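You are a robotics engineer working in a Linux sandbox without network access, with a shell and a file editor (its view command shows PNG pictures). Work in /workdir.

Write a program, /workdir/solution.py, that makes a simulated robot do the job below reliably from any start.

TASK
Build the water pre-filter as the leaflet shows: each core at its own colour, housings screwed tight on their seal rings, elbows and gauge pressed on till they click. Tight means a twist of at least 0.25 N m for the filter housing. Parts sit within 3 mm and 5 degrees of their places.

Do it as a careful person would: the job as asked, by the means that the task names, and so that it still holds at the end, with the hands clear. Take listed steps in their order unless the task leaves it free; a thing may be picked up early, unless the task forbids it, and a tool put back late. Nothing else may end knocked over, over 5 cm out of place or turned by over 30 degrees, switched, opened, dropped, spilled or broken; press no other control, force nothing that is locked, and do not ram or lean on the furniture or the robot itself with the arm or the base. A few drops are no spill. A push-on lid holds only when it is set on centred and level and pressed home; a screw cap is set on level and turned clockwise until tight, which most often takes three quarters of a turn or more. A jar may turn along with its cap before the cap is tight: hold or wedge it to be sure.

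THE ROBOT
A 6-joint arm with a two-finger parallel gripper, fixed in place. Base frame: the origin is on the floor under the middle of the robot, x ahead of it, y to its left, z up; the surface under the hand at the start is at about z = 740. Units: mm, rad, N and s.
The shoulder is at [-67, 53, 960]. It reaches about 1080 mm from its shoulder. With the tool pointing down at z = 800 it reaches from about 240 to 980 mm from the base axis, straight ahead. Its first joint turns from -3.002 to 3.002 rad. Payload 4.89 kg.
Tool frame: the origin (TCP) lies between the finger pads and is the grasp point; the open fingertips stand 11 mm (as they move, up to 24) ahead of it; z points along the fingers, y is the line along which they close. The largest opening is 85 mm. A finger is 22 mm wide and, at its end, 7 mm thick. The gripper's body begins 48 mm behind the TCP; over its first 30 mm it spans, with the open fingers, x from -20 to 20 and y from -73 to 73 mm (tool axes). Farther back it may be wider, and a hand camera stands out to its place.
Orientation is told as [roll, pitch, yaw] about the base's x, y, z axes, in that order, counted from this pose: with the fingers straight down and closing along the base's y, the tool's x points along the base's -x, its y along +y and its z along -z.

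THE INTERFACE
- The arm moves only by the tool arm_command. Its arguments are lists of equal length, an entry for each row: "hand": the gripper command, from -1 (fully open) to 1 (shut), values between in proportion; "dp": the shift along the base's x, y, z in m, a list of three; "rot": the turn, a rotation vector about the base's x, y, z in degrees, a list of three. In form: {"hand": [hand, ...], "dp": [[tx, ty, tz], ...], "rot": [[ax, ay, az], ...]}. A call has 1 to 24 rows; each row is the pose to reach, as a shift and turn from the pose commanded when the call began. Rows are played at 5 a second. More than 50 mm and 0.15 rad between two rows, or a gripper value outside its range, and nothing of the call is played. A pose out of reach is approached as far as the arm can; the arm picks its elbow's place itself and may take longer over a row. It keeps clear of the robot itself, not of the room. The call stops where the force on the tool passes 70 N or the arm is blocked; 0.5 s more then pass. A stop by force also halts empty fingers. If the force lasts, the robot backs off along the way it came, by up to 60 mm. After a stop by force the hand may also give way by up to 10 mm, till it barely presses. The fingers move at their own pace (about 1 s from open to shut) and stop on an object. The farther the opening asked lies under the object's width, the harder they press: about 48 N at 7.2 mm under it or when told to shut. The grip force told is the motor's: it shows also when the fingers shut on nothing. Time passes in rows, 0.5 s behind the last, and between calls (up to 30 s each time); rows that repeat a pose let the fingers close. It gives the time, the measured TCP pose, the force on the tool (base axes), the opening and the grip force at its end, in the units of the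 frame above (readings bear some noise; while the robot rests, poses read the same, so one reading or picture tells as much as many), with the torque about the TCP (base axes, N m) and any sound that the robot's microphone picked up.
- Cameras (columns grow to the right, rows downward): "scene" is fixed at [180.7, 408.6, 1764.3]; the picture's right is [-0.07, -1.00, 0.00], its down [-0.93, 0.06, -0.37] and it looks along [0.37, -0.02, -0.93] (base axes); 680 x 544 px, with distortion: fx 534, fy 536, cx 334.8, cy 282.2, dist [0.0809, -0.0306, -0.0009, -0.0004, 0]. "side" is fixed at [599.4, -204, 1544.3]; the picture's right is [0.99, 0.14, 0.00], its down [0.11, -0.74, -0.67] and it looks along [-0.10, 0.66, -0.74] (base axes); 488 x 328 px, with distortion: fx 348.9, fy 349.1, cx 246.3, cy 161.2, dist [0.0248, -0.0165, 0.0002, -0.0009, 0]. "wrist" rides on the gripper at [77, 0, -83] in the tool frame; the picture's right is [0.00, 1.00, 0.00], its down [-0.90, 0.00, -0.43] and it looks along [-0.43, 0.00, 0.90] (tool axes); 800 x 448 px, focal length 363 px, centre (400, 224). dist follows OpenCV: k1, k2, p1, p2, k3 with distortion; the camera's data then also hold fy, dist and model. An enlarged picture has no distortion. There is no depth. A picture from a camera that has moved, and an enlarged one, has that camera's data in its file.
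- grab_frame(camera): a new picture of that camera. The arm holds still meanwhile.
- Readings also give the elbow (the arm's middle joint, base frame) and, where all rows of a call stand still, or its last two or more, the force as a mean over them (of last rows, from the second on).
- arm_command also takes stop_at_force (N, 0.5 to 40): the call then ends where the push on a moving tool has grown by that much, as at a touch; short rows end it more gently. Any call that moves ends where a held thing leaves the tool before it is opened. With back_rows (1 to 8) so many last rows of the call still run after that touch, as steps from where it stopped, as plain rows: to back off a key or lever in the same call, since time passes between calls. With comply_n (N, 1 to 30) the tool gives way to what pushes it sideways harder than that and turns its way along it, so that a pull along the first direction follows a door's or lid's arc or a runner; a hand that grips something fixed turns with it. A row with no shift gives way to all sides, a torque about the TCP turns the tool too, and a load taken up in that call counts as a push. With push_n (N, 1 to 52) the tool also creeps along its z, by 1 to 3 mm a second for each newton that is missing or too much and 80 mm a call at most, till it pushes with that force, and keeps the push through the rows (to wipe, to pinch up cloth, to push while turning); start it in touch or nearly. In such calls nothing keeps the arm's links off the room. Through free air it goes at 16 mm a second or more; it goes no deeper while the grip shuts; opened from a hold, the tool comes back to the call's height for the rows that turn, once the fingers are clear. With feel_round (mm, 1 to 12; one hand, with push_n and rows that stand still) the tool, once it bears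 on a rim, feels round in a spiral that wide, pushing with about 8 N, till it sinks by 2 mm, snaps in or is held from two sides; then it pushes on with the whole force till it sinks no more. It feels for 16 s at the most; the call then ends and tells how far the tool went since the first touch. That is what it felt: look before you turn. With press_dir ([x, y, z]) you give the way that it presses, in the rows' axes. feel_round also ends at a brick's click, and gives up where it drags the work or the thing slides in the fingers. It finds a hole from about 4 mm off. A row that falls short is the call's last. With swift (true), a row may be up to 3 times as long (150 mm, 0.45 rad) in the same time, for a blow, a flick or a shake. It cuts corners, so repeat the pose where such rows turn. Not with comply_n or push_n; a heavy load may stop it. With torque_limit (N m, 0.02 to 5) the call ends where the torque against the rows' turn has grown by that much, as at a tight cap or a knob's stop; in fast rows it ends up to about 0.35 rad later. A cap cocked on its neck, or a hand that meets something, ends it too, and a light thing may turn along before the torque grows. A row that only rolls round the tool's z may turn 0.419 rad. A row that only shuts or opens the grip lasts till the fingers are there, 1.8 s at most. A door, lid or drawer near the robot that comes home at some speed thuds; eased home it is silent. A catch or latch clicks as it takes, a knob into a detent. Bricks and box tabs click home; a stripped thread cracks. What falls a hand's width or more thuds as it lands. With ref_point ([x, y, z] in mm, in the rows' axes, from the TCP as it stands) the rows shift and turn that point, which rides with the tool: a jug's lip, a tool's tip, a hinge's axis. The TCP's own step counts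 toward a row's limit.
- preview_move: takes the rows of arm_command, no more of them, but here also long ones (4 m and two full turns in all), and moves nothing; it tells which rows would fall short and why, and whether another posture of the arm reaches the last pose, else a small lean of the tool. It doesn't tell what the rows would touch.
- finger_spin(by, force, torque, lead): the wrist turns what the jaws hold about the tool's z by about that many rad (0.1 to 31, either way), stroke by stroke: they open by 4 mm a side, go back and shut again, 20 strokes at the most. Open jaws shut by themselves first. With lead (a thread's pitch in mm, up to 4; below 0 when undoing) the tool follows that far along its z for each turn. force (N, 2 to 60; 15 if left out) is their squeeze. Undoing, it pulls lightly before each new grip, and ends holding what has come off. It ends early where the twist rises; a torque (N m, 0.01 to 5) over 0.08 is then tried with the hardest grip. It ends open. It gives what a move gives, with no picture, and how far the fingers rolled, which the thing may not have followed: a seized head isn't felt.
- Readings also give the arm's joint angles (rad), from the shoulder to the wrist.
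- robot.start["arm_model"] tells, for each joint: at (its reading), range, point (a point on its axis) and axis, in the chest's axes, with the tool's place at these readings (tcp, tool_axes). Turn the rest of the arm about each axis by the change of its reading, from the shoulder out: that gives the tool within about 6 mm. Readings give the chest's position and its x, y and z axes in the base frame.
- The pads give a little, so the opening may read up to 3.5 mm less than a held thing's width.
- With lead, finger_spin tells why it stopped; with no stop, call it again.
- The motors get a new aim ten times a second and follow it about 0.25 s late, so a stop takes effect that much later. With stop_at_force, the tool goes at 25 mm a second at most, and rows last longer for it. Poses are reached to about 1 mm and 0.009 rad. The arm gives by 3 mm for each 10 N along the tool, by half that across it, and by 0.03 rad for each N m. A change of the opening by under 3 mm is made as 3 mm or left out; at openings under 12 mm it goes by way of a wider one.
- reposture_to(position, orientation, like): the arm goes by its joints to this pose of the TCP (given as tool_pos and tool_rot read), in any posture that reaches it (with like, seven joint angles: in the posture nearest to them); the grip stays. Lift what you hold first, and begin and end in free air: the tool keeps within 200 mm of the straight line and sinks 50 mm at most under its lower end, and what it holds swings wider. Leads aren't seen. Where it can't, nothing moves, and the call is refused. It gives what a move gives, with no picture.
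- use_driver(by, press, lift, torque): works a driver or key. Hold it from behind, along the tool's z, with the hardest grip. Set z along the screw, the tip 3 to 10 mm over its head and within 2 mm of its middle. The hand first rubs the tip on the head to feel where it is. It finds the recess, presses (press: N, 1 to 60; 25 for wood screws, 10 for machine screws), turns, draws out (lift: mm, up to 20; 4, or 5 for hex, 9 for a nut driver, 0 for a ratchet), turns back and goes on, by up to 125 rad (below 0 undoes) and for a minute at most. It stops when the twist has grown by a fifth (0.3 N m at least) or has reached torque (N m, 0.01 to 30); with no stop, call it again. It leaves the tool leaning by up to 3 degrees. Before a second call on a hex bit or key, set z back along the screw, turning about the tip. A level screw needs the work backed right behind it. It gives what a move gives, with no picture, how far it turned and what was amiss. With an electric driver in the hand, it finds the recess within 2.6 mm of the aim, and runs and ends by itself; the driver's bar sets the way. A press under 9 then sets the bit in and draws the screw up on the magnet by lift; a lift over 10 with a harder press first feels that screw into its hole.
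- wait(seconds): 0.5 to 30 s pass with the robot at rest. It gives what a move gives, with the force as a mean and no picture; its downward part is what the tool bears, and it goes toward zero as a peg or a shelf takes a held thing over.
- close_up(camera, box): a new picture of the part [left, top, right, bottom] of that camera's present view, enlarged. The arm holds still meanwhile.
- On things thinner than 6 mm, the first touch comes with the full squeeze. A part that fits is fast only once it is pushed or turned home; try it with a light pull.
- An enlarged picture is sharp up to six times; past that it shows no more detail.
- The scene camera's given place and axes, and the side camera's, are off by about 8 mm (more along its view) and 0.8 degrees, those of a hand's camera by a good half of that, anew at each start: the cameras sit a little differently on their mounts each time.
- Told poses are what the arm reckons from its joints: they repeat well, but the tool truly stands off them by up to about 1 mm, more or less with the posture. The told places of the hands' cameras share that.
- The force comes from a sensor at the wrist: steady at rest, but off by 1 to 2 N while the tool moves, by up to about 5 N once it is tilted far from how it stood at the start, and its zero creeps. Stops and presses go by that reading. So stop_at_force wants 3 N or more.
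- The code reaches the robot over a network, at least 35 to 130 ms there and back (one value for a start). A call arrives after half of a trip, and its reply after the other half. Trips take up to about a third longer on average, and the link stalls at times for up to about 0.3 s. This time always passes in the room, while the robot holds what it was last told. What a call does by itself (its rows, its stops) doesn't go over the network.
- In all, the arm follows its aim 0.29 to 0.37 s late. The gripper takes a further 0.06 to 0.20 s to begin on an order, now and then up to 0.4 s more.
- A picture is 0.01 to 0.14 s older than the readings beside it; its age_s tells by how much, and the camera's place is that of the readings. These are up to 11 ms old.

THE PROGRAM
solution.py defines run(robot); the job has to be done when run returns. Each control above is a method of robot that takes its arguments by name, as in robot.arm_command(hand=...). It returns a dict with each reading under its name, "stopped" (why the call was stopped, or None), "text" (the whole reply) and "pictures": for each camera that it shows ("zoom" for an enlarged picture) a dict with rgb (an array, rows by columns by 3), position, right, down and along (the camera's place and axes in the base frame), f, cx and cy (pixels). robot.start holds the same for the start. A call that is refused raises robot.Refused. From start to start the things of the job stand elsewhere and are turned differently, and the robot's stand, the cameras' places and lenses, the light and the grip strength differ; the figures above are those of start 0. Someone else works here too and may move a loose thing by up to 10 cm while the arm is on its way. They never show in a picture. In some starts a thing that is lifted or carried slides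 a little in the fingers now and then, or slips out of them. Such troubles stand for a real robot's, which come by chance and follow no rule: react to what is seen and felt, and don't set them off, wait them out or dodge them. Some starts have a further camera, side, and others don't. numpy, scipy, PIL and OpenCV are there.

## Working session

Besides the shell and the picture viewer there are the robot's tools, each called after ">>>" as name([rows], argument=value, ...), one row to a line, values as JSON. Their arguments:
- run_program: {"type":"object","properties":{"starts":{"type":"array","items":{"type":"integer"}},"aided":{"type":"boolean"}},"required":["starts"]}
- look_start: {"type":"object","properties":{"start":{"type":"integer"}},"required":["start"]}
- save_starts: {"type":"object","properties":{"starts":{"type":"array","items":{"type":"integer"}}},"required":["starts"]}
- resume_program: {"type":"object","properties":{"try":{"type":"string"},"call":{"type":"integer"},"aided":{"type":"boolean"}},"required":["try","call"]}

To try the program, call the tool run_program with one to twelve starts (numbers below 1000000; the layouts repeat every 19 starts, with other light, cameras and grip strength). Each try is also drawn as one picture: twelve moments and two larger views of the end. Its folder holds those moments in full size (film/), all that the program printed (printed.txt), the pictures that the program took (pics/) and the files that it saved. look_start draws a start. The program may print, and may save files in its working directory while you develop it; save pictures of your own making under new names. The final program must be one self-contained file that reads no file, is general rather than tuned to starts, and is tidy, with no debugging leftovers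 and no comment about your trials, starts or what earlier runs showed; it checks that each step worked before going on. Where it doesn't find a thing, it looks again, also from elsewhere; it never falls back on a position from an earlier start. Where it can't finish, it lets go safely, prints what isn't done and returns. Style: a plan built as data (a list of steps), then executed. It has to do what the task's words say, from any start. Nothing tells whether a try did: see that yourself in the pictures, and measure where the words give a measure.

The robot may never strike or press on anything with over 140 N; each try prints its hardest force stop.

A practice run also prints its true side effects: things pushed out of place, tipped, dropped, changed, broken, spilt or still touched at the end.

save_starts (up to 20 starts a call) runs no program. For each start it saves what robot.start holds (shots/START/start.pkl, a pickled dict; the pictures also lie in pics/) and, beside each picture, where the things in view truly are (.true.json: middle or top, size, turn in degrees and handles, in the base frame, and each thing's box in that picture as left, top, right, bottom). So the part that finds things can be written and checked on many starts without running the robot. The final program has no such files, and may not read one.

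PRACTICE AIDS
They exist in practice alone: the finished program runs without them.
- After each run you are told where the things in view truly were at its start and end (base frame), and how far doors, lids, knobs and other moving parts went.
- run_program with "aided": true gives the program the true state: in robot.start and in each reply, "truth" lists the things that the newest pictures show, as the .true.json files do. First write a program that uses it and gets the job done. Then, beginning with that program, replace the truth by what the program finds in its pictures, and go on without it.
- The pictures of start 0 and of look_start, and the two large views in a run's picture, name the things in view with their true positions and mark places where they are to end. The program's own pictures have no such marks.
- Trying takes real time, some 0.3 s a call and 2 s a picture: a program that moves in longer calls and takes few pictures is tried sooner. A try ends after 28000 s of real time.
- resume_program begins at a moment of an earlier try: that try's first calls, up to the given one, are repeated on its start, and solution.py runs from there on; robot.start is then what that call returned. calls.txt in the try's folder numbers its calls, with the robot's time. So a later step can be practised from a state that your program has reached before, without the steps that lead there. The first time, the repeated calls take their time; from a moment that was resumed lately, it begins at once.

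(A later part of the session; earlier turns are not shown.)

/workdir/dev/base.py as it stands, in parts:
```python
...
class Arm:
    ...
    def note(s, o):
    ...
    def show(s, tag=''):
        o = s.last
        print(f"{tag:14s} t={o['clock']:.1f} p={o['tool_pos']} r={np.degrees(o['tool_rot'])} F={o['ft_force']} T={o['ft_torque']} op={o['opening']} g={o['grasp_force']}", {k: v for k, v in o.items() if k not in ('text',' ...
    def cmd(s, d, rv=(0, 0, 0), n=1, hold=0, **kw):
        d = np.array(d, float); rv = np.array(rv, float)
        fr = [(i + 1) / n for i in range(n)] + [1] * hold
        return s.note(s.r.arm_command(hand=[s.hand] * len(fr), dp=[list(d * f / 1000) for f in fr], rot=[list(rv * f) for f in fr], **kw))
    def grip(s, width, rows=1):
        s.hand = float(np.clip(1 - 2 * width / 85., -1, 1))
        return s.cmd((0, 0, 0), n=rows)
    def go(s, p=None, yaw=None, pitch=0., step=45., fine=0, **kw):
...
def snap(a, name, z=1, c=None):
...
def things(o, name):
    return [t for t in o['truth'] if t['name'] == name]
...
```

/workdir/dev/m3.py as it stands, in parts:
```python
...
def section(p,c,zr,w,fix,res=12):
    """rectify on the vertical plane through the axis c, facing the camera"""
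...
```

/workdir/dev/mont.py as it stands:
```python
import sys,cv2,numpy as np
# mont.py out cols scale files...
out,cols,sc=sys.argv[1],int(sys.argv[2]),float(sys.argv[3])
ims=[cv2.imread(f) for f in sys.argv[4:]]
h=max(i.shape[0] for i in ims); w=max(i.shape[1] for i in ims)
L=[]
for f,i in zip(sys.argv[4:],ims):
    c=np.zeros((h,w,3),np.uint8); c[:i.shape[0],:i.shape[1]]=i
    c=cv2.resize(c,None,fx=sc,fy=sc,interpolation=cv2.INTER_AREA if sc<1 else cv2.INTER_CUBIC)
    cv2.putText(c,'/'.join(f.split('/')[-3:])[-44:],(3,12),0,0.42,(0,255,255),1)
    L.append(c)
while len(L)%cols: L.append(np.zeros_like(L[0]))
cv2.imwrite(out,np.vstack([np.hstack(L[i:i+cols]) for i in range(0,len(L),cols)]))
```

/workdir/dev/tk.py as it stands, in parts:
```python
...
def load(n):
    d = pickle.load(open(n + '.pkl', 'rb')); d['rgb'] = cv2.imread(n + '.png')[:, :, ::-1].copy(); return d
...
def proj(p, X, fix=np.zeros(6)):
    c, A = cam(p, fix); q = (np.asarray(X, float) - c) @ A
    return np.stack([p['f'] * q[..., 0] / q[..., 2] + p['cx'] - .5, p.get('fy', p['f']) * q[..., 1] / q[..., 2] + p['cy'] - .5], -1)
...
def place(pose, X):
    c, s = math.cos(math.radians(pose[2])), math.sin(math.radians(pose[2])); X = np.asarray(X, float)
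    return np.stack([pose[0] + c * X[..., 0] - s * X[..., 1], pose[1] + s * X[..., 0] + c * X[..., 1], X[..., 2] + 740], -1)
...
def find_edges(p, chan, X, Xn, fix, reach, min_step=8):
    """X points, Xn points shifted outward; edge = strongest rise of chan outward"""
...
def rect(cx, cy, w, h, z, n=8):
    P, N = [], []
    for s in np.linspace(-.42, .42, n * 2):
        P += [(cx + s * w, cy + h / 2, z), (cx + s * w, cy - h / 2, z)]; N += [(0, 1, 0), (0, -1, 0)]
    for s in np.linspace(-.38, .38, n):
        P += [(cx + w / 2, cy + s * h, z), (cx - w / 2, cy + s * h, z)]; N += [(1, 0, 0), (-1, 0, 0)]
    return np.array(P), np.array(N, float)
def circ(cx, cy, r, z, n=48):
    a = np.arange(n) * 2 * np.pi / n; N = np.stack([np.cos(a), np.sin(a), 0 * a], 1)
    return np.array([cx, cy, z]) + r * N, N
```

View /workdir/v/a.png

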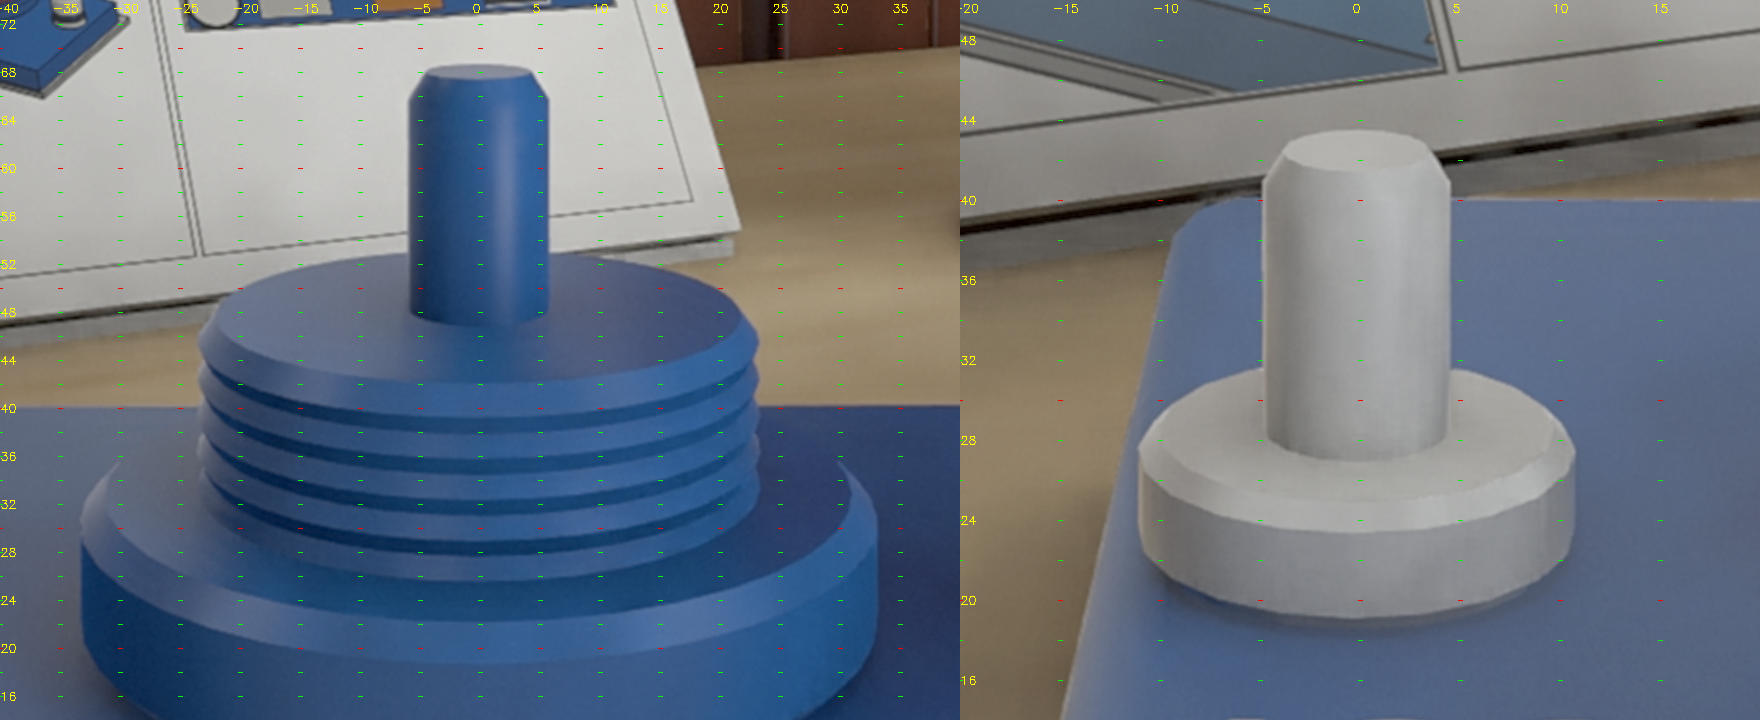

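```bash
cd /workdir && cat >> dev/tk.py <<'EOF'

def hull(p, pose, c, prof, fix, n=48):
    """silhouette points of a convex solid of revolution, in local coordinates"""
    P=[circ(c[0],c[1],r,z,n) for r,z in prof]; N=P[0][1]; P=np.array([a for a,_ in P])
    uv=proj(p,place(pose,P),fix); nn=proj(p,place(pose,P[0]+N*.2),fix)-uv[0]
    t=np.roll(uv[0],-1,0)-np.roll(uv[0],1,0); nrm=np.stack([t[:,1],-t[:,0]],1); nrm*=np.sign((nrm*nn).sum(1))[:,None]
    k=(uv*nrm[None]).sum(2).argmax(0)
    return P[k,np.arange(n)],N
EOF
cat > dev/m4.py <<'EOF'
from tk import *
import glob
x=np.load('v/ba.npy')
for k,s in enumerate((16,3)):
  q=x[4+9*k:13+9*k]; fix=q[3:]
  for f in sorted(glob.glob(f'runs/004_start{s}/near*.pkl')):
    p=load(f[:-4]); im=cv2.GaussianBlur(p['rgb'].astype(np.float32),(0,0),.7); ch=im[...,2]-im[...,0]
    L=[rect(i*82,-40,50.1,22,22) for i in (-1,0,1)]; P,N=np.vstack([l[0] for l in L]),np.vstack([l[1] for l in L])
    uv,n,ok=find_edges(p,ch,place(q[:3],P),place(q[:3],P+N*.2),fix,5,15)
    pose=least_squares(lambda a:np.r_[((proj(p,place(a,P),fix)-uv)*n).sum(1)[ok],(a[2]-q[2])*50],q[:3],loss='cauchy',f_scale=.5).x
    out=[]
    for c0 in [(-143,10),(-140,-38),(143,10)]:
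        c=np.array(c0,float)
        for reach in (10,4,3):
            P,N=hull(p,pose,c,[(11,22),(11,27),(10,28)],fix)
            uv,n,ok=find_edges(p,ch,place(pose,P),place(pose,P+N*.2),fix,reach,15)
            if ok.sum()<25: break
            d=least_squares(lambda a:((proj(p,place(pose,P+np.r_[a[:2],0]+N*a[2]),fix)-uv)*n).sum(1)[ok],[0,0,0],loss='cauchy',f_scale=.5).x; c+=d[:2]
        else: out.append(('nip',c,d[2].round(2)))
    for c0 in [(-82,10),(0,10),(82,10)]:
        c=np.array(c0,float)
        lum=im.sum(2)
        for reach in (5,3,2):
            P,N=circ(c[0],c[1],4.3,68,32); P2,N2=circ(c[0],c[1],22,48,96); P=np.vstack([P,P2]);N=np.vstack([N,N2])
            A=find_edges(p,lum,place(pose,P),place(pose,P+N*.2),fix,reach,5); B=find_edges(p,-lum,place(pose,P),place(pose,P+N*.2),fix,reach,5)
            PP=np.vstack([P,P]);NN=np.vstack([N,N]); uv,n,ok=[np.concatenate([a,b]) for a,b in zip(A,B)]
            if ok.sum()<60: break
            d=least_squares(lambda a:((proj(p,place(pose,PP+np.r_[a[:2],0]+NN*a[2]),fix)-uv)*n).sum(1)[ok],[0,0,0],loss='cauchy',f_scale=.5).x; c+=d[:2]
        else: out.append(('boss',c,d[2].round(2)))
    print(f[-14:],pose-q[:3],*[f'{a}{b}{c}' for a,b,c in out])
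EOF
python3 dev/m4.py
cat > dev/m5.py <<'EOF'
from m3 import *
R='runs/004_start16/'
A=[section(load(R+'ring_low_4'),np.array([190,689.]),(-6,34),32,fix,12),section(load(R+'elbow_low_5'),np.array([690,213.]),(0,44),22,fix,11)[:480],section(load('runs/003_start16/gauge_low_5'),np.array([638,267.]),(0,48),24,fix,10)]
B=[section(load(R+'core_low_3'),np.array([275,774.]),(-6,99),36,fix,8),section(load('runs/003_start16/hous_low_2'),np.array([685,337.]),(-20,120),50,fix,6)]
A=np.hstack(A);B=np.hstack(B)
B=np.hstack([B,np.zeros((B.shape[0],A.shape[1]-B.shape[1],3),np.uint8)])
cv2.imwrite('v/a.png',np.vstack([A,B]))
EOF
python3 dev/m5.py
```

```text
16/near0_2.pkl [ 0.03 -0.22  0.  ] nip[-143.06    9.  ]-0.04 nip[-138.01  -37.03]0.08 boss[-82.17   8.73]-0.06
16/near1_2.pkl [ 0.14 -0.06  0.  ] nip[-142.92    8.79]0.08 nip[-137.98  -37.19]-0.0 boss[-82.15   8.85]-0.09
16/near2_2.pkl [ 0.19 -0.03  0.  ] nip[-142.94    8.79]-0.01 nip[-138.07  -37.21]-0.03
16/near3_2.pkl [0.   0.19 0.  ] boss[0.12 8.84]-0.06
16/near4_2.pkl [-0.13  0.1  -0.  ] nip[143.02   9.03]0.05 boss[82.31  8.97]-0.06
16/near5_2.pkl [ 0.23 -0.04  0.  ] nip[143.15   9.18]-0.03 boss[82.06  9.15]-0.03
16/near6_2.pkl [ 0.31 -0.42  0.  ] nip[143.23   9.2 ]-0.03 boss[82.05  8.74]-0.1
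t3/near0_2.pkl [-0.11 -0.   -0.  ] nip[-142.99    8.77]-0.11 nip[-137.99  -37.32]-0.07 boss[-82.04   9.1 ]-0.08
t3/near1_2.pkl [-0.1   0.05  0.  ] nip[-143.22    8.87]-0.08 nip[-138.16  -37.2 ]-0.02 boss[-81.84   8.75]-0.08
t3/near2_2.pkl [0.07 0.08 0.  ] nip[-143.01    9.02]-0.09 nip[-137.96  -37.  ]-0.03 boss[-82.09   8.72]-0.05
t3/near3_2.pkl [-0.01 -0.13 -0.  ] boss[-82.05   8.75]-0.06 boss[-0.21  8.79]-0.02
t3/near4_2.pkl [-0.22  0.05  0.  ] nip[142.93   9.14]-0.09 boss[81.85  8.95]0.07
t3/near5_2.pkl [ 0.21 -0.08  0.  ] nip[143.01   9.  ]-0.02 boss[82.14  8.9 ]0.01
t3/near6_2.pkl [-0.03  0.08  0.01] nip[143.14   8.9 ]-0.15 boss[82.14  9.2 ]-0.02
```

View /workdir/v/a.png

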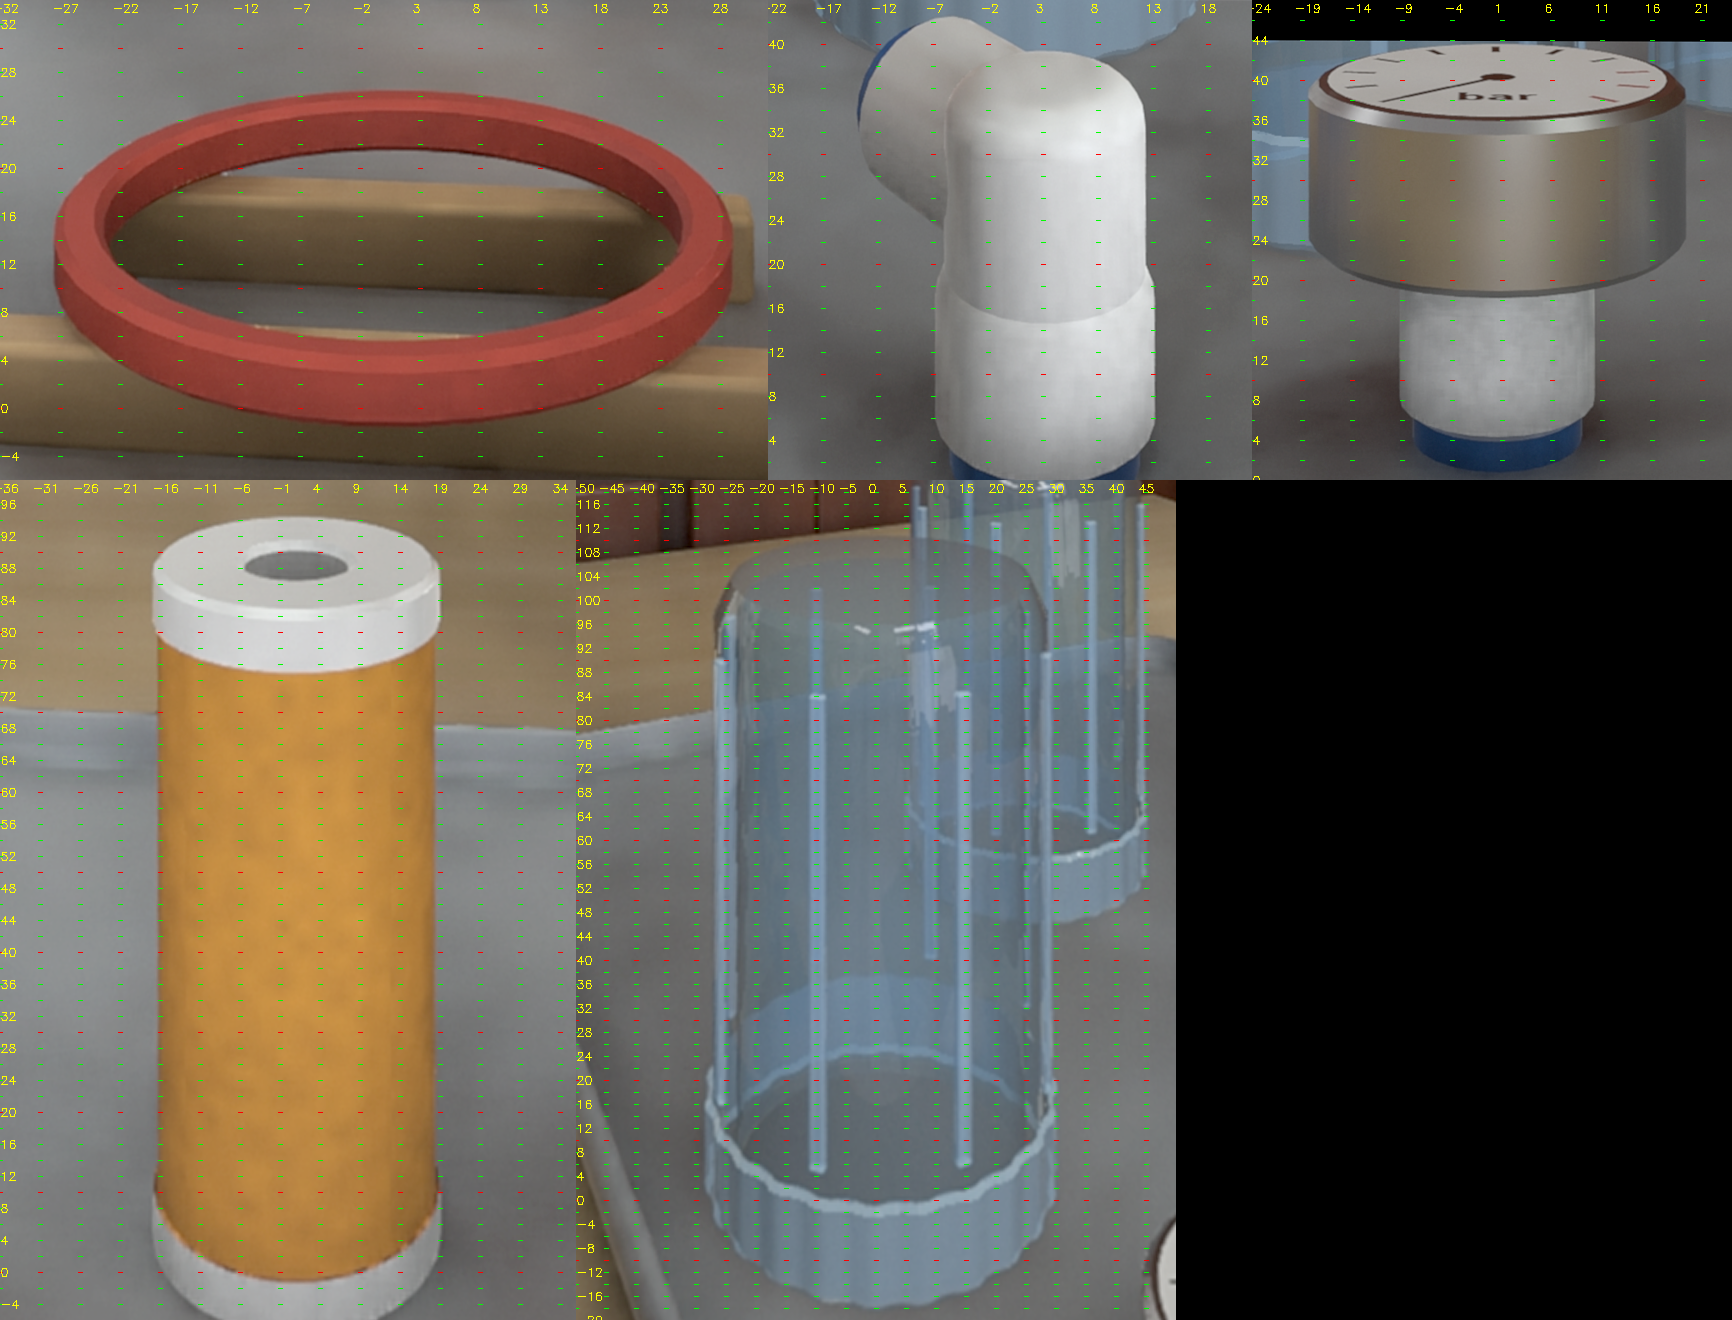

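```bash
cd /workdir && cat > dev/x16.py <<'EOF'

MY = 106.16
def MP(x, y, z):
    c, s = math.cos(math.radians(MY)), math.sin(math.radians(MY))
    y += 9
    return np.array([514.77 + c * x - s * y, 515.9 + s * x + c * y, 740 + z])
def tip(o): return 10.5 + math.sqrt(57.15 ** 2 - (o / 2 - 5) ** 2) - 43.1
def touch(a, d, f=4, per=1.0):
    n = min(24, int(math.ceil(d / per)))
    return a.cmd((0, 0, -d), n=n, stop_at_force=f)
EOF
cat dev/base.py dev/x16.py > solution.py; cat >> solution.py <<'EOF'

def run(robot):
    a = Arm(robot)
    a.go([a.p[0], a.p[1], 950])
    a.go([330, 500, 900], 45)
    for w in (84, 56, 28, 7):
        a.grip(w); a.go([330, 500, 740 + tip(w) + 6], 45); a.show('above')
        o = touch(a, 12, per=.5); a.show(f'touch {w}')
        a.note(robot.wait(seconds=0.5)); a.show('wait')
        if w == 84:
            print(o['text'])
            a.cmd((0, 0, -3)); a.show('3 more'); a.cmd((0, 0, -3)); a.show('3 more')
        a.go([330, 500, 800], 45)
    a.go([330, 500, 850], 45)
    a.grip(66)
    a.go([190, 689, 850], -45)
    a.go([190, 689, 752 + tip(56) + 10], -45); snap(a, 'r_above', 1.5, (400, 300))
    a.go([190, 689, 751 + tip(56)], -45); a.show('at ring'); snap(a, 'r_66', 1.5, (400, 300))
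    for w in (55, 52, 48):
        a.grip(w); a.show(f'grip {w}'); snap(a, f'r_{w}', 1.5, (400, 300))
    a.grip(62); a.grip(54.5); a.show('regrip')
    a.go([190, 689, 850], -45); a.show('lifted'); snap(a, 'r_lift', 1.5, (400, 300))
    B = MP(0, 0, 0)
    a.go([B[0], B[1], 850], 16); snap(a, 'r_over', 1.5, (400, 300))
    a.go([B[0], B[1], 740 + 52 + tip(56)], 16); a.show('over'); snap(a, 'r_over2', 1.5, (400, 300))
    touch(a, 23); a.show('down'); snap(a, 'r_down', 1.5, (400, 300))
    a.grip(64); a.show('open')
    a.go([B[0], B[1], 860], 16); snap(a, 'r_end', 2)
    print(things(a.last, 'seal ring'))
EOF
```

```text
(no output)
```

>>> run_program(starts=[16], aided=true)

```text
start 16: the program ran to its end; ended at 67 s after 50 calls; force stops 0; side effects: none; picture: runs/005_start16/film.png
truly, at the start (base frame, mm): filter manifold middle [516.0, 517.0, 774.0], turned 106.0 degrees; seal ring middle [137.0, 742.0, 754.0], turned -45.0 degrees; white filter core middle [222.0, 827.0, 786.0], turned -45.0 degrees; seal ring middle [190.0, 689.0, 754.0], turned -45.0 degrees; orange filter core middle [275.0, 774.0, 786.0], turned -45.0 degrees; seal ring middle [243.0, 636.0, 754.0], turned -45.0 degrees; black filter core middle [328.0, 721.0, 786.0], turned -45.0 degrees; filter housing middle [685.0, 337.0, 794.0], turned -44.0 degrees; filter housing middle [791.0, 338.0, 794.0], turned -44.0 degrees; filter housing middle [792.0, 232.0, 794.0], turned -44.0 degrees; elbow fitting middle [690.0, 213.0, 761.0], turned -44.0 degrees; elbow fitting middle [733.0, 171.0, 761.0], turned -44.0 degrees; pressure gauge middle [638.0, 267.0, 762.0], turned -44.0 degrees; filter housing tray middle [756.0, 302.0, 748.0], turned -44.0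 degrees
truly, at the end (base frame, mm): filter manifold middle [516.0, 517.0, 774.0], turned 106.0 degrees; seal ring middle [137.0, 742.0, 754.0], turned -45.0 degrees; white filter core middle [222.0, 827.0, 786.0], turned -45.0 degrees; seal ring middle [191.0, 690.0, 754.0], turned -45.0 degrees; orange filter core middle [275.0, 774.0, 786.0], turned -45.0 degrees; seal ring middle [243.0, 636.0, 754.0], turned -45.0 degrees; black filter core middle [328.0, 721.0, 786.0], turned -45.0 degrees; filter housing middle [685.0, 337.0, 794.0], turned -44.0 degrees; filter housing middle [791.0, 338.0, 794.0], turned -44.0 degrees; filter housing middle [792.0, 232.0, 794.0], turned -44.0 degrees; elbow fitting middle [690.0, 213.0, 761.0], turned -44.0 degrees; elbow fitting middle [733.0, 171.0, 761.0], turned -44.0 degrees; pressure gauge middle [638.0, 267.0, 762.0], turned -44.0 degrees; pre-filter leaflet middle [663.0, 746.0, 873.0], turned -46.0 degrees; filter housing tray middle [756.0, 302.0, 748.0], turned -44.0 degrees; filter core tray middle [261.0, 760.0, 748.0], turned -45.0 degrees
topped in row 15: the force on the tool changed by as much as was asked; the commanded pose now lies on the row's line, as far along as the tool got", 'stopped in row 15': "the force on the tool changed by as much as was asked; the commanded pose now lies on the row's line, as far along as the tool got"}
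wait           t=38.1 p=[330.4, 499.2, 764.1] r=[ 0.    0.   45.03] F=[0.4, -0.3, 0.8] T=[0.06, 0.03, 0.02] op=6.8 g=0.1 {'mean force': [0.36, -0.18, 0.67]}
at ring        t=47.3 p=[189.8, 688.6, 770.3] r=[  0.23  -0.4  -44.98] F=[0.1, -0.1, 0.1] T=[0.02, 0.03, 0.02] op=65.5 g=0.1 {}
grip 55        t=48.6 p=[189.7, 688.5, 770.4] r=[  0.11  -0.29 -45.03] F=[0.6, -0.3, 0.2] T=[0.05, 0.09, 0.02] op=55.1 g=0.9 {'mean force': [0.5, -0.31, 0.34]}
grip 52        t=50.3 p=[189.7, 688.5, 770.3] r=[  0.11  -0.29 -45.03] F=[0.6, -0.5, 0.3] T=[0.08, 0.09, 0.02] op=50.8 g=1.1 {'mean force': [0.53, -0.33, 0.38]}
grip 48        t=51.5 p=[189.7, 688.5, 770.3] r=[  0.11  -0.29 -45.03] F=[0.5, -0.2, 0.3] T=[0.04, 0.09, 0.02] op=48.2 g=0.3 {'mean force': [0.54, -0.29, 0.32]}
regrip         t=54.1 p=[189.7, 688.5, 770.3] r=[  0.11  -0.29 -45.03] F=[0.7, -0.3, 0.0] T=[0.06, 0.11, 0.02] op=55.1 g=0.1 {'mean force': [0.53, -0.3, 0.24]}
lifted         t=55.2 p=[190.6, 689.0, 851.1] r=[  0.11   0.17 -44.98] F=[0.3, 0.1, -0.2] T=[0.0, 0.05, -0.01] op=55.1 g=0.1 {}
over           t=59.1 p=[506.0, 513.5, 811.9] r=[ 0.    0.   15.87] F=[0.4, 0.2, 0.5] T=[-0.03, 0.05, 0.02] op=54.7 g=0.2 {}
down           t=64.4 p=[506.0, 513.5, 794.1] r=[ 0.    0.   15.87] F=[0.6, 0.2, 0.8] T=[-0.02, 0.09, 0.02] op=55.1 g=0.2 {'stopped': "stopped in row 22: the force on the tool changed by as much as was asked; the commanded pose now lies on the row's line, as far along as the tool got", 'stopped in row 22': "the force on the tool changed by as much as was asked; the commanded pose now lies on the row's line, as far along as the tool got"}
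open           t=65.7 p=[506.0, 513.6, 794.1] r=[ 0.    0.   15.87] F=[0.5, 0.0, 0.3] T=[-0.02, 0.08, 0.02] op=64.1 g=0.1 {'mean force': [0.49, 0.18, 0.34]}
[{'name': 'seal ring', 'centre': [137.0, 742.0, 754.0], 'size': [56.0, 56.0, 5.0], 'yaw': -45.0, 'tilt': 0, 'foot_top_z': [752.0, 757.0]}, {'name': 'seal ring', 'centre': [191.0, 690.0, 754.0], 'size': [56.0, 56.0, 5.0], 'yaw': -45.0, 'tilt': 0, 'foot_top_z': [752.0, 757.0]}, {'name': 'seal ring', 'centre': [243.0, 636.0, 754.0], 'size': [56.0, 56.0, 5.0], 'yaw': -45.0, 'tilt': 0, 'foot_top_z': [752.0, 757.0]}]
```

```bash
cd /workdir && d=$(ls -d runs/*|tail -1); cut -c1-260 $d/printed.txt; cd $d; python3 ../../dev/mont.py ../../v/a.png 3 0.75 $(ls -tr r_*.png)
```

```text
above          t=7.3 p=[330.4, 500.0, 757.3] r=[ 0.    0.   45.03] F=[0.2, -0.5, 0.1] T=[0.06, 0.03, 0.01] op=85.3 g=0.0 {}
touch 84       t=11.5 p=[330.4, 500.4, 752.3] r=[ 0.   -0.11 45.03] F=[0.0, -0.1, 3.4] T=[-0.01, 0.08, -0.01] op=81.7 g=1.9 {'stopped': "stopped in row 18: the force on the tool changed by as much as was asked; the commanded pose now lies on the row's line, as
wait           t=12.6 p=[330.4, 500.4, 752.3] r=[ 0.   -0.11 45.03] F=[-0.1, -0.1, 3.5] T=[-0.02, 0.07, 0.01] op=81.7 g=2.3 {'mean force': [-0.08, -0.11, 3.6]}
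clock: 11.5
tool_pos: [330.4, 500.4, 752.3]
tool_rot: [0.0, -0.002, 0.786]
ft_force: [0.0, -0.1, 3.4]
ft_torque: [-0.01, 0.08, -0.01]
opening: 81.7
grasp_force: 1.9
joint angles: [0.838, 0.572, 0.0, 1.967, 2.539, 1.571, 0.051]
elbow: [209.1, 175.9, 1317.1]
joints allow a turn about the tool's z of: [2.967, -2.967]
chest position: [0.0, -0.1, 959.9]
chest axes: [[1.0, 0.0, 0.0], [0.0, 1.0, 0.0001], [0.0, -0.0001, 1.0]]
stopped in row 18: the force on the tool changed by as much as was asked; the commanded pose now lies on the row's line, as far along as the tool got
3 more         t=13.5 p=[330.4, 500.4, 752.1] r=[ 0.   -0.11 45.03] F=[-1.3, -2.0, 9.6] T=[-0.05, 0.1, -0.02] op=82.1 g=3.7 {}
3 more         t=14.5 p=[330.3, 500.2, 751.6] r=[ 0.   -0.11 45.03] F=[-2.5, -3.2, 16.8] T=[-0.1, 0.13, -0.01] op=83.2 g=8.6 {}
STOP stopped in row 2: the held thing left the tool; the commanded pose is now the measured one
above          t=17.9 p=[329.9, 499.7, 765.6] r=[ 0.    0.   45.03] F=[0.2, -0.4, 0.4] T=[0.07, 0.04, 0.01] op=56.5 g=0.0 {}
touch 56       t=21.5 p=[329.9, 499.7, 759.7] r=[ 0.    0.   45.03] F=[0.6, -0.3, 0.5] T=[0.05, 0.08, 0.02] op=56.5 g=0.0 {'stopped': "stopped in row 15: the force on the tool changed by as much as was asked; the commanded pose now lies on the row's line, as f
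wait           t=22.6 p=[329.9, 499.7, 759.7] r=[ 0.    0.   45.03] F=[0.7, -0.3, 0.6] T=[0.05, 0.09, 0.02] op=56.5 g=0.1 {'mean force': [0.72, -0.31, 0.55]}
above          t=25.8 p=[330.3, 500.0, 769.8] r=[ 0.    0.   45.03] F=[0.3, -0.4, 0.2] T=[0.05, 0.06, 0.03] op=28.4 g=0.2 {}
touch 28       t=29.2 p=[330.2, 499.9, 763.4] r=[ 0.    0.   45.03] F=[0.2, -0.6, 0.8] T=[0.08, 0.06, 0.01] op=28.4 g=0.1 {'stopped': "stopped in row 14: the force on the tool changed by as much as was asked; the commanded pose now lies on the row's line, as f
wait           t=30.3 p=[330.2, 499.9, 763.4] r=[ 0.    0.   45.03] F=[0.2, -0.2, 1.0] T=[0.03, 0.06, 0.01] op=28.4 g=0.1 {'mean force': [0.2, -0.46, 0.93]}
above          t=33.5 p=[330.9, 499.2, 770.5] r=[ 0.    0.   45.03] F=[0.6, -0.4, 0.8] T=[0.05, 0.08, 0.02] op=6.8 g=0.0 {}
touch 7        t=37.0 p=[330.4, 499.2, 764.1] r=[ 0.    0.   45.03] F=[0.2, -0.1, 0.7] T=[0.04, 0.01, 0.02] op=6.8 g=0.0 {'stopped': "stopped in row 15: the force on the tool changed by as much as was asked; the commanded pose now lies on the row's line, as fa
wait           t=38.1 p=[330.4, 499.2, 764.1] r=[ 0.    0.   45.03] F=[0.4, -0.3, 0.8] T=[0.06, 0.03, 0.02] op=6.8 g=0.1 {'mean force': [0.36, -0.18, 0.67]}
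at ring        t=47.3 p=[189.8, 688.6, 770.3] r=[  0.23  -0.4  -44.98] F=[0.1, -0.1, 0.1] T=[0.02, 0.03, 0.02] op=65.5 g=0.1 {}
grip 55        t=48.6 p=[189.7, 688.5, 770.4] r=[  0.11  -0.29 -45.03] F=[0.6, -0.3, 0.2] T=[0.05, 0.09, 0.02] op=55.1 g=0.9 {'mean force': [0.5, -0.31, 0.34]}
grip 52        t=50.3 p=[189.7, 688.5, 770.3] r=[  0.11  -0.29 -45.03] F=[0.6, -0.5, 0.3] T=[0.08, 0.09, 0.02] op=50.8 g=1.1 {'mean force': [0.53, -0.33, 0.38]}
grip 48        t=51.5 p=[189.7, 688.5, 770.3] r=[  0.11  -0.29 -45.03] F=[0.5, -0.2, 0.3] T=[0.04, 0.09, 0.02] op=48.2 g=0.3 {'mean force': [0.54, -0.29, 0.32]}
regrip         t=54.1 p=[189.7, 688.5, 770.3] r=[  0.11  -0.29 -45.03] F=[0.7, -0.3, 0.0] T=[0.06, 0.11, 0.02] op=55.1 g=0.1 {'mean force': [0.53, -0.3, 0.24]}
lifted         t=55.2 p=[190.6, 689.0, 851.1] r=[  0.11   0.17 -44.98] F=[0.3, 0.1, -0.2] T=[0.0, 0.05, -0.01] op=55.1 g=0.1 {}
over           t=59.1 p=[506.0, 513.5, 811.9] r=[ 0.    0.   15.87] F=[0.4, 0.2, 0.5] T=[-0.03, 0.05, 0.02] op=54.7 g=0.2 {}
down           t=64.4 p=[506.0, 513.5, 794.1] r=[ 0.    0.   15.87] F=[0.6, 0.2, 0.8] T=[-0.02, 0.09, 0.02] op=55.1 g=0.2 {'stopped': "stopped in row 22: the force on the tool changed by as much as was asked; the commanded pose now lies on the row's line, as f
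open           t=65.7 p=[506.0, 513.6, 794.1] r=[ 0.    0.   15.87] F=[0.5, 0.0, 0.3] T=[-0.02, 0.08, 0.02] op=64.1 g=0.1 {'mean force': [0.49, 0.18, 0.34]}
[{'name': 'seal ring', 'centre': [137.0, 742.0, 754.0], 'size': [56.0, 56.0, 5.0], 'yaw': -45.0, 'tilt': 0, 'foot_top_z': [752.0, 757.0]}, {'name': 'seal ring', 'centre': [191.0, 690.0, 754.0], 'size': [56.0, 56.0, 5.0], 'yaw': -45.0, 'tilt': 0, 'foot_top_z': 
```

View /workdir/v/a.png

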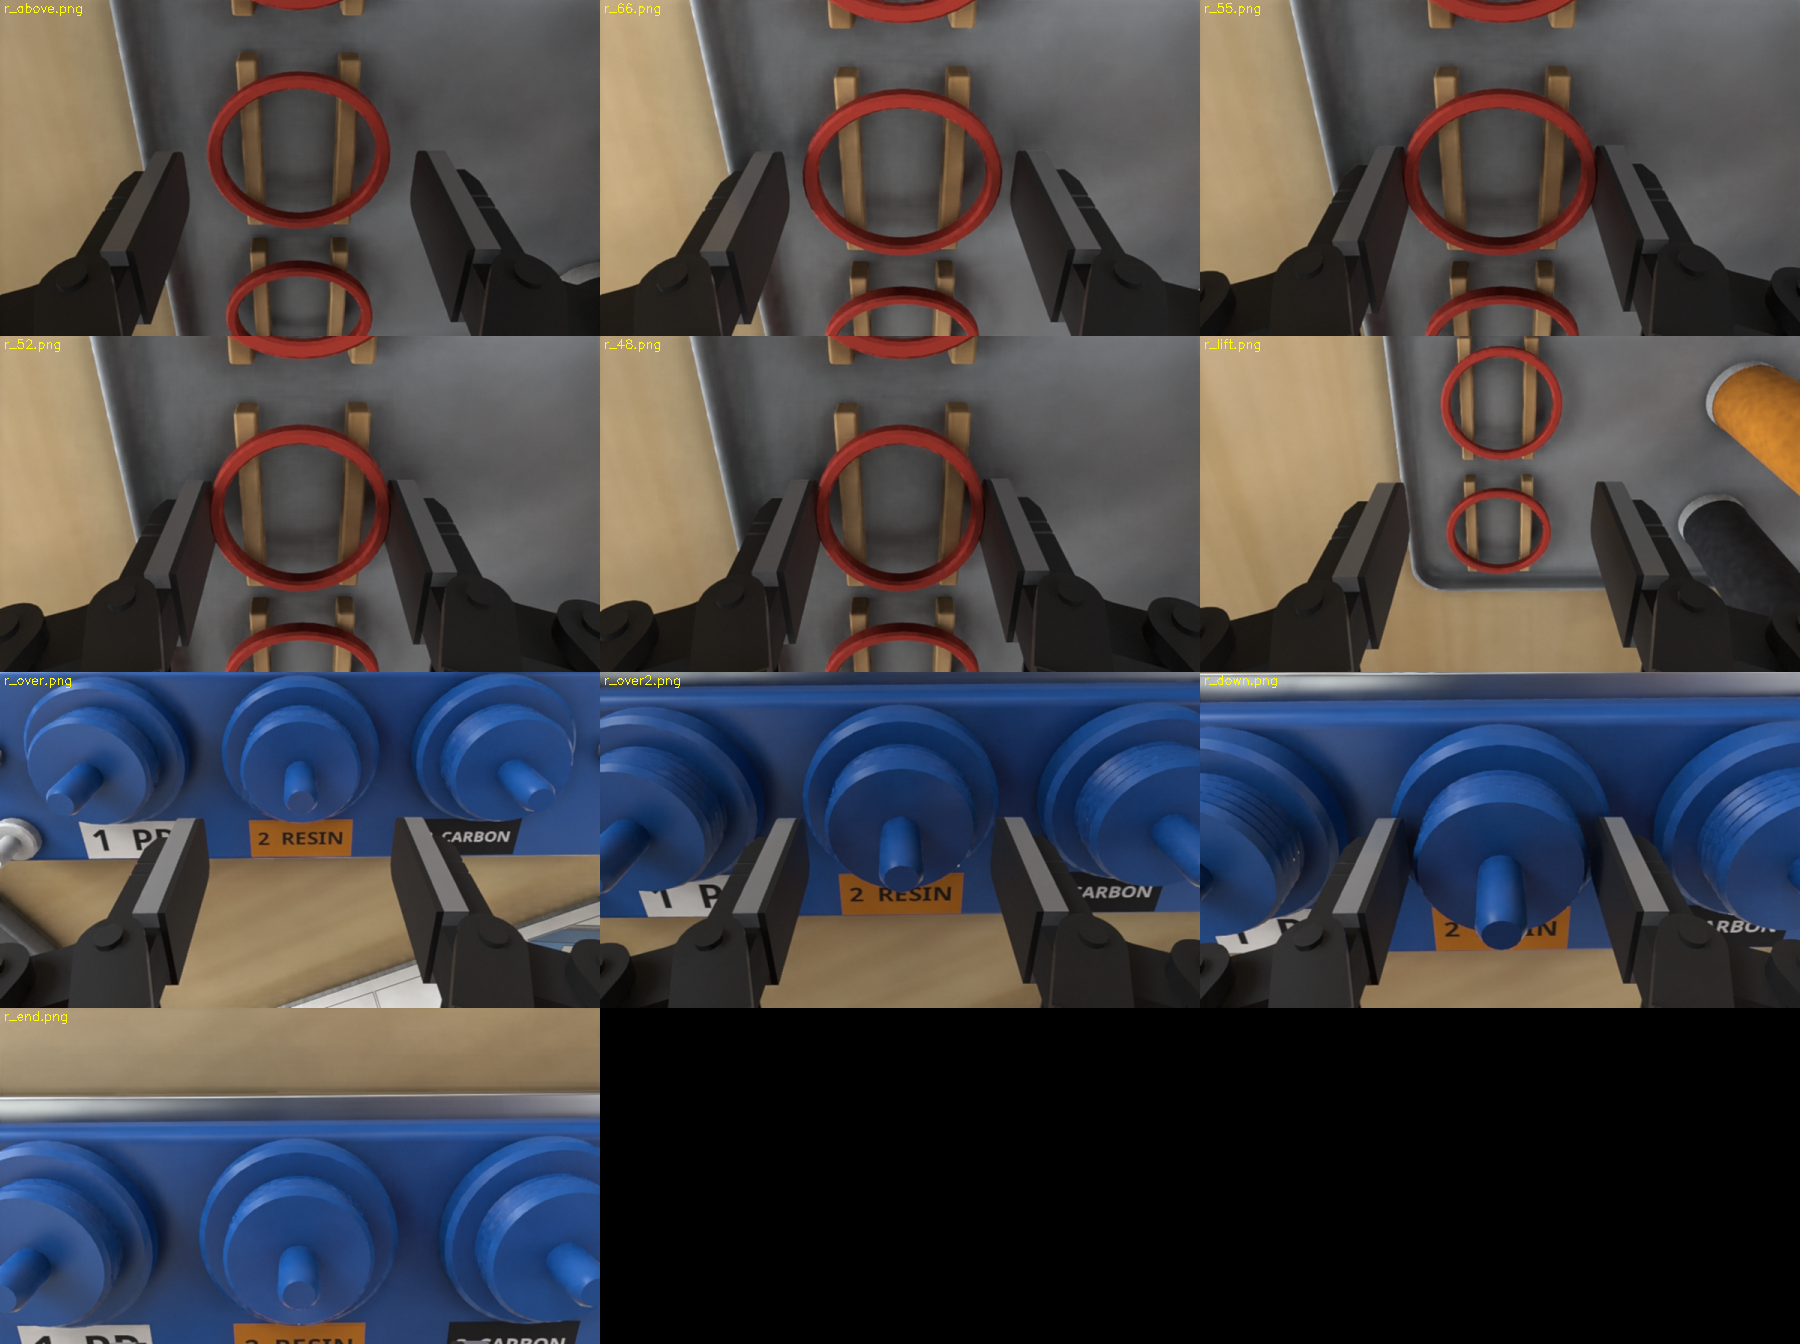

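```bash
cd /workdir && sed -i 's/^def tip(o).*/def tip(o): return float(np.interp(o, [0, 7, 28, 40, 56, 70, 85], [24.1, 24.1, 23.4, 22.2, 19.7, 16.3, 11.]))/' dev/x16.py && sed -i "s/{k: v for k, v in o.items() if k not in/{k: str(v)[:150] for k, v in o.items() if not k.startswith('stopped in') and k not in/" dev/base.py && cat dev/base.py dev/x16.py > solution.py; cat >> solution.py <<'EOF'

def run(robot):
    a = Arm(robot)
    Z = lambda n: snap(a, n, 1.5, (400, 300))
    a.go([a.p[0], a.p[1], 950])
    a.go([190.5, 689.5, 850], -45)
    a.grip(66)
    a.go([190.5, 689.5, 751 + tip(50)], -45); a.show('at ring')
    a.grip(50); a.show('grip')
    a.go([190.5, 689.5, 850], -45); a.show('lifted'); Z('r_lift')
    B = MP(0, 0, 0)
    a.go([B[0], B[1], 850], 16)
    a.go([B[0], B[1], 740 + 52 + tip(50)], 16); a.show('over'); Z('r_over2')
    touch(a, 8, 3); a.show('down'); Z('r_down')
    a.grip(64); a.show('open'); Z('r_open')
    a.go([B[0], B[1], 860], 16); snap(a, 'r_end', 2)
    print(things(a.last, 'seal ring'))
    # wall
    def ey(yaw): return np.array([-math.sin(math.radians(yaw)), math.cos(math.radians(yaw)), 0])
    G = np.array([243.5, 636.5, 0]) + 25 * ey(-45)
    a.go(G + [0, 0, 860], -45); a.grip(18)
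    a.go(G + [0, 0, 753 + 24], -45); a.show('at ring'); Z('r_w0')
    a.grip(0); a.show('grip'); Z('r_w1')
    a.go(G + [0, 0, 850], -45); a.show('lifted'); Z('r_w2')
    B = MP(-82, 0, 0) + 25 * ey(16)
    a.go([B[0], B[1], 850], 16)
    a.go([B[0], B[1], 740 + 54 + 24], 16); a.show('over'); Z('r_w3')
    touch(a, 12, 3); a.show('down'); Z('r_w4')
    a.grip(13); a.show('open'); Z('r_w5')
    a.go([B[0], B[1], 860], 16); snap(a, 'r_wend', 2)
    print(things(a.last, 'seal ring'))
EOF
```

```text
(no output)
```

>>> run_program(starts=[16], aided=true)

```text
start 16: the program ran to its end; ended at 41 s after 33 calls; force stops 1, the hardest at 70 N; side effects: none; picture: runs/006_start16/film.png
truly, at the start (base frame, mm): filter manifold middle [516.0, 517.0, 774.0], turned 106.0 degrees; seal ring middle [137.0, 742.0, 754.0], turned -45.0 degrees; white filter core middle [222.0, 827.0, 786.0], turned -45.0 degrees; seal ring middle [190.0, 689.0, 754.0], turned -45.0 degrees; orange filter core middle [275.0, 774.0, 786.0], turned -45.0 degrees; seal ring middle [243.0, 636.0, 754.0], turned -45.0 degrees; black filter core middle [328.0, 721.0, 786.0], turned -45.0 degrees; filter housing middle [685.0, 337.0, 794.0], turned -44.0 degrees; filter housing middle [791.0, 338.0, 794.0], turned -44.0 degrees; filter housing middle [792.0, 232.0, 794.0], turned -44.0 degrees; elbow fitting middle [690.0, 213.0, 761.0], turned -44.0 degrees; elbow fitting middle [733.0, 171.0, 761.0], turned -44.0 degrees; pressure gauge middle [638.0, 267.0, 762.0], turned -44.0 degrees; filter housing tray middle [756.0, 302.0, 748.0], turned -44.0 degrees
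truly, at the end (base frame, mm): filter manifold middle [516.0, 517.0, 774.0], turned 106.0 degrees; seal ring middle [137.0, 742.0, 754.0], turned -45.0 degrees; white filter core middle [222.0, 827.0, 786.0], turned -45.0 degrees; seal ring middle [191.0, 690.0, 754.0], turned -45.0 degrees; orange filter core middle [275.0, 774.0, 786.0], turned -45.0 degrees; seal ring middle [528.0, 436.0, 776.0], turned 16.0 degrees; black filter core middle [328.0, 721.0, 786.0], turned -45.0 degrees; filter housing middle [685.0, 337.0, 794.0], turned -44.0 degrees; filter housing middle [791.0, 338.0, 794.0], turned -44.0 degrees; filter housing middle [792.0, 232.0, 794.0], turned -44.0 degrees; elbow fitting middle [690.0, 213.0, 761.0], turned -44.0 degrees; elbow fitting middle [733.0, 171.0, 761.0], turned -44.0 degrees; pressure gauge middle [638.0, 267.0, 762.0], turned -44.0 degrees; filter housing tray middle [756.0, 302.0, 748.0], turned -44.0 degrees; pre-filter leaflet middle [663.0, 746.0, 873.0], turned -46.0 degrees; filter core tray middle [261.0, 760.0, 748.0], turned -45.0 degrees
3, 0.02] op=50.8 g=1.1 {'mean force': '[-0.04, -0.13, 0.62]'}
lifted         t=12.4 p=[190.3, 689.0, 850.2] r=[  0.17  -0.11 -44.92] F=[0.2, -0.4, -0.8] T=[0.08, 0.04, 0.0] op=50.4 g=0.1 {}
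over           t=17.7 p=[507.1, 512.8, 813.8] r=[ 0.   -0.11 15.81] F=[0.1, 0.0, 0.3] T=[-0.01, 0.02, -0.01] op=50.4 g=0.0 {}
down           t=20.2 p=[506.9, 513.0, 805.6] r=[ 0.   -0.11 15.81] F=[0.6, 0.4, 0.3] T=[-0.06, 0.1, 0.0] op=50.4 g=0.1 {}
open           t=21.6 p=[506.9, 513.0, 805.6] r=[ 0.   -0.11 15.81] F=[0.5, 0.1, 0.4] T=[-0.02, 0.08, 0.0] op=64.4 g=0.1 {'mean force': '[0.59, 0.19, 0.37]'}
[{'name': 'seal ring', 'centre': [137.0, 742.0, 754.0], 'size': [56.0, 56.0, 5.0], 'yaw': -45.0, 'tilt': 0, 'foot_top_z': [752.0, 757.0]}, {'name': 'seal ring', 'centre': [191.0, 690.0, 754.0], 'size': [56.0, 56.0, 5.0], 'yaw': -45.0, 'tilt': 0, 'foot_top_z': [752.0, 757.0]}, {'name': 'seal ring', 'centre': [243.0, 636.0, 754.0], 'size': [56.0, 56.0, 5.0], 'yaw': -45.0, 'tilt': 0, 'foot_top_z': [752.0, 757.0]}]
at ring        t=28.0 p=[261.5, 655.0, 776.5] r=[ -0.29   0.   -45.09] F=[0.3, -0.4, 0.5] T=[0.07, 0.06, 0.01] op=18.0 g=0.0 {}
grip           t=29.6 p=[261.5, 654.8, 776.5] r=[ -0.23   0.52 -45.09] F=[0.2, -0.6, 0.3] T=[0.11, 0.04, 0.01] op=6.1 g=47.1 {'mean force': '[0.16, -0.32, 0.62]'}
lifted         t=31.1 p=[261.0, 654.0, 850.3] r=[  0.29  -0.11 -45.09] F=[0.4, -0.2, -0.4] T=[0.02, 0.05, -0.01] op=6.1 g=47.3 {}
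over           t=35.3 p=[522.1, 459.0, 816.9] r=[ 0.11  0.   16.33] F=[0.7, -0.3, 0.4] T=[0.06, 0.11, 0.0] op=6.1 g=47.2 {}
down           t=37.5 p=[521.3, 458.4, 812.3] r=[ 0.11 -0.11 16.33] F=[0.6, -0.4, 0.1] T=[0.07, 0.09, -0.02] op=6.1 g=47.2 {'stopped': 'stopped in row 8: the force on the tool passed its limit at 70 N (the readings are from after the stop); the commanded pose is now the measured one', 'stops so far': '1, the hardest at 70 N'}
open           t=39.0 p=[521.1, 459.7, 812.6] r=[ 0.23 -0.11 16.33] F=[-0.4, 2.8, 0.3] T=[0.1, 0.05, -0.02] op=12.2 g=0.1 {'mean force': '[0.06, 1.81, 0.08]', 'stops so far': '1, the hardest at 70 N'}
[{'name': 'seal ring', 'centre': [137.0, 742.0, 754.0], 'size': [56.0, 56.0, 5.0], 'yaw': -45.0, 'tilt': 0, 'foot_top_z': [752.0, 757.0]}, {'name': 'seal ring', 'centre': [191.0, 690.0, 754.0], 'size': [56.0, 56.0, 5.0], 'yaw': -45.0, 'tilt': 0, 'foot_top_z': [752.0, 757.0]}, {'name': 'seal ring', 'centre': [528.0, 436.0, 776.0], 'size': [56.0, 56.0, 5.0], 'yaw': 16.0, 'tilt': 0, 'foot_top_z': [774.0, 779.0]}]
```

```bash
cd /workdir && d=$(ls -d runs/*|tail -1); cut -c1-200 $d/printed.txt | head -8; cd $d; python3 ../../dev/mont.py ../../v/a.png 3 0.75 r_lift.png r_over2.png r_down.png r_open.png r_end.png r_w*.png
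```

```text
at ring        t=9.9 p=[191.0, 690.1, 771.7] r=[ -0.29  -0.11 -44.92] F=[-0.1, -0.2, 0.5] T=[0.04, -0.02, 0.03] op=66.2 g=0.2 {}
grip           t=11.2 p=[190.9, 690.0, 771.7] r=[ -0.29  -0.11 -44.92] F=[-0.2, 0.1, 0.5] T=[0.0, -0.03, 0.02] op=50.8 g=1.1 {'mean force': '[-0.04, -0.13, 0.62]'}
lifted         t=12.4 p=[190.3, 689.0, 850.2] r=[  0.17  -0.11 -44.92] F=[0.2, -0.4, -0.8] T=[0.08, 0.04, 0.0] op=50.4 g=0.1 {}
over           t=17.7 p=[507.1, 512.8, 813.8] r=[ 0.   -0.11 15.81] F=[0.1, 0.0, 0.3] T=[-0.01, 0.02, -0.01] op=50.4 g=0.0 {}
down           t=20.2 p=[506.9, 513.0, 805.6] r=[ 0.   -0.11 15.81] F=[0.6, 0.4, 0.3] T=[-0.06, 0.1, 0.0] op=50.4 g=0.1 {}
open           t=21.6 p=[506.9, 513.0, 805.6] r=[ 0.   -0.11 15.81] F=[0.5, 0.1, 0.4] T=[-0.02, 0.08, 0.0] op=64.4 g=0.1 {'mean force': '[0.59, 0.19, 0.37]'}
[{'name': 'seal ring', 'centre': [137.0, 742.0, 754.0], 'size': [56.0, 56.0, 5.0], 'yaw': -45.0, 'tilt': 0, 'foot_top_z': [752.0, 757.0]}, {'name': 'seal ring', 'centre': [191.0, 690.0, 754.0], 'size'
at ring        t=28.0 p=[261.5, 655.0, 776.5] r=[ -0.29   0.   -45.09] F=[0.3, -0.4, 0.5] T=[0.07, 0.06, 0.01] op=18.0 g=0.0 {}
```

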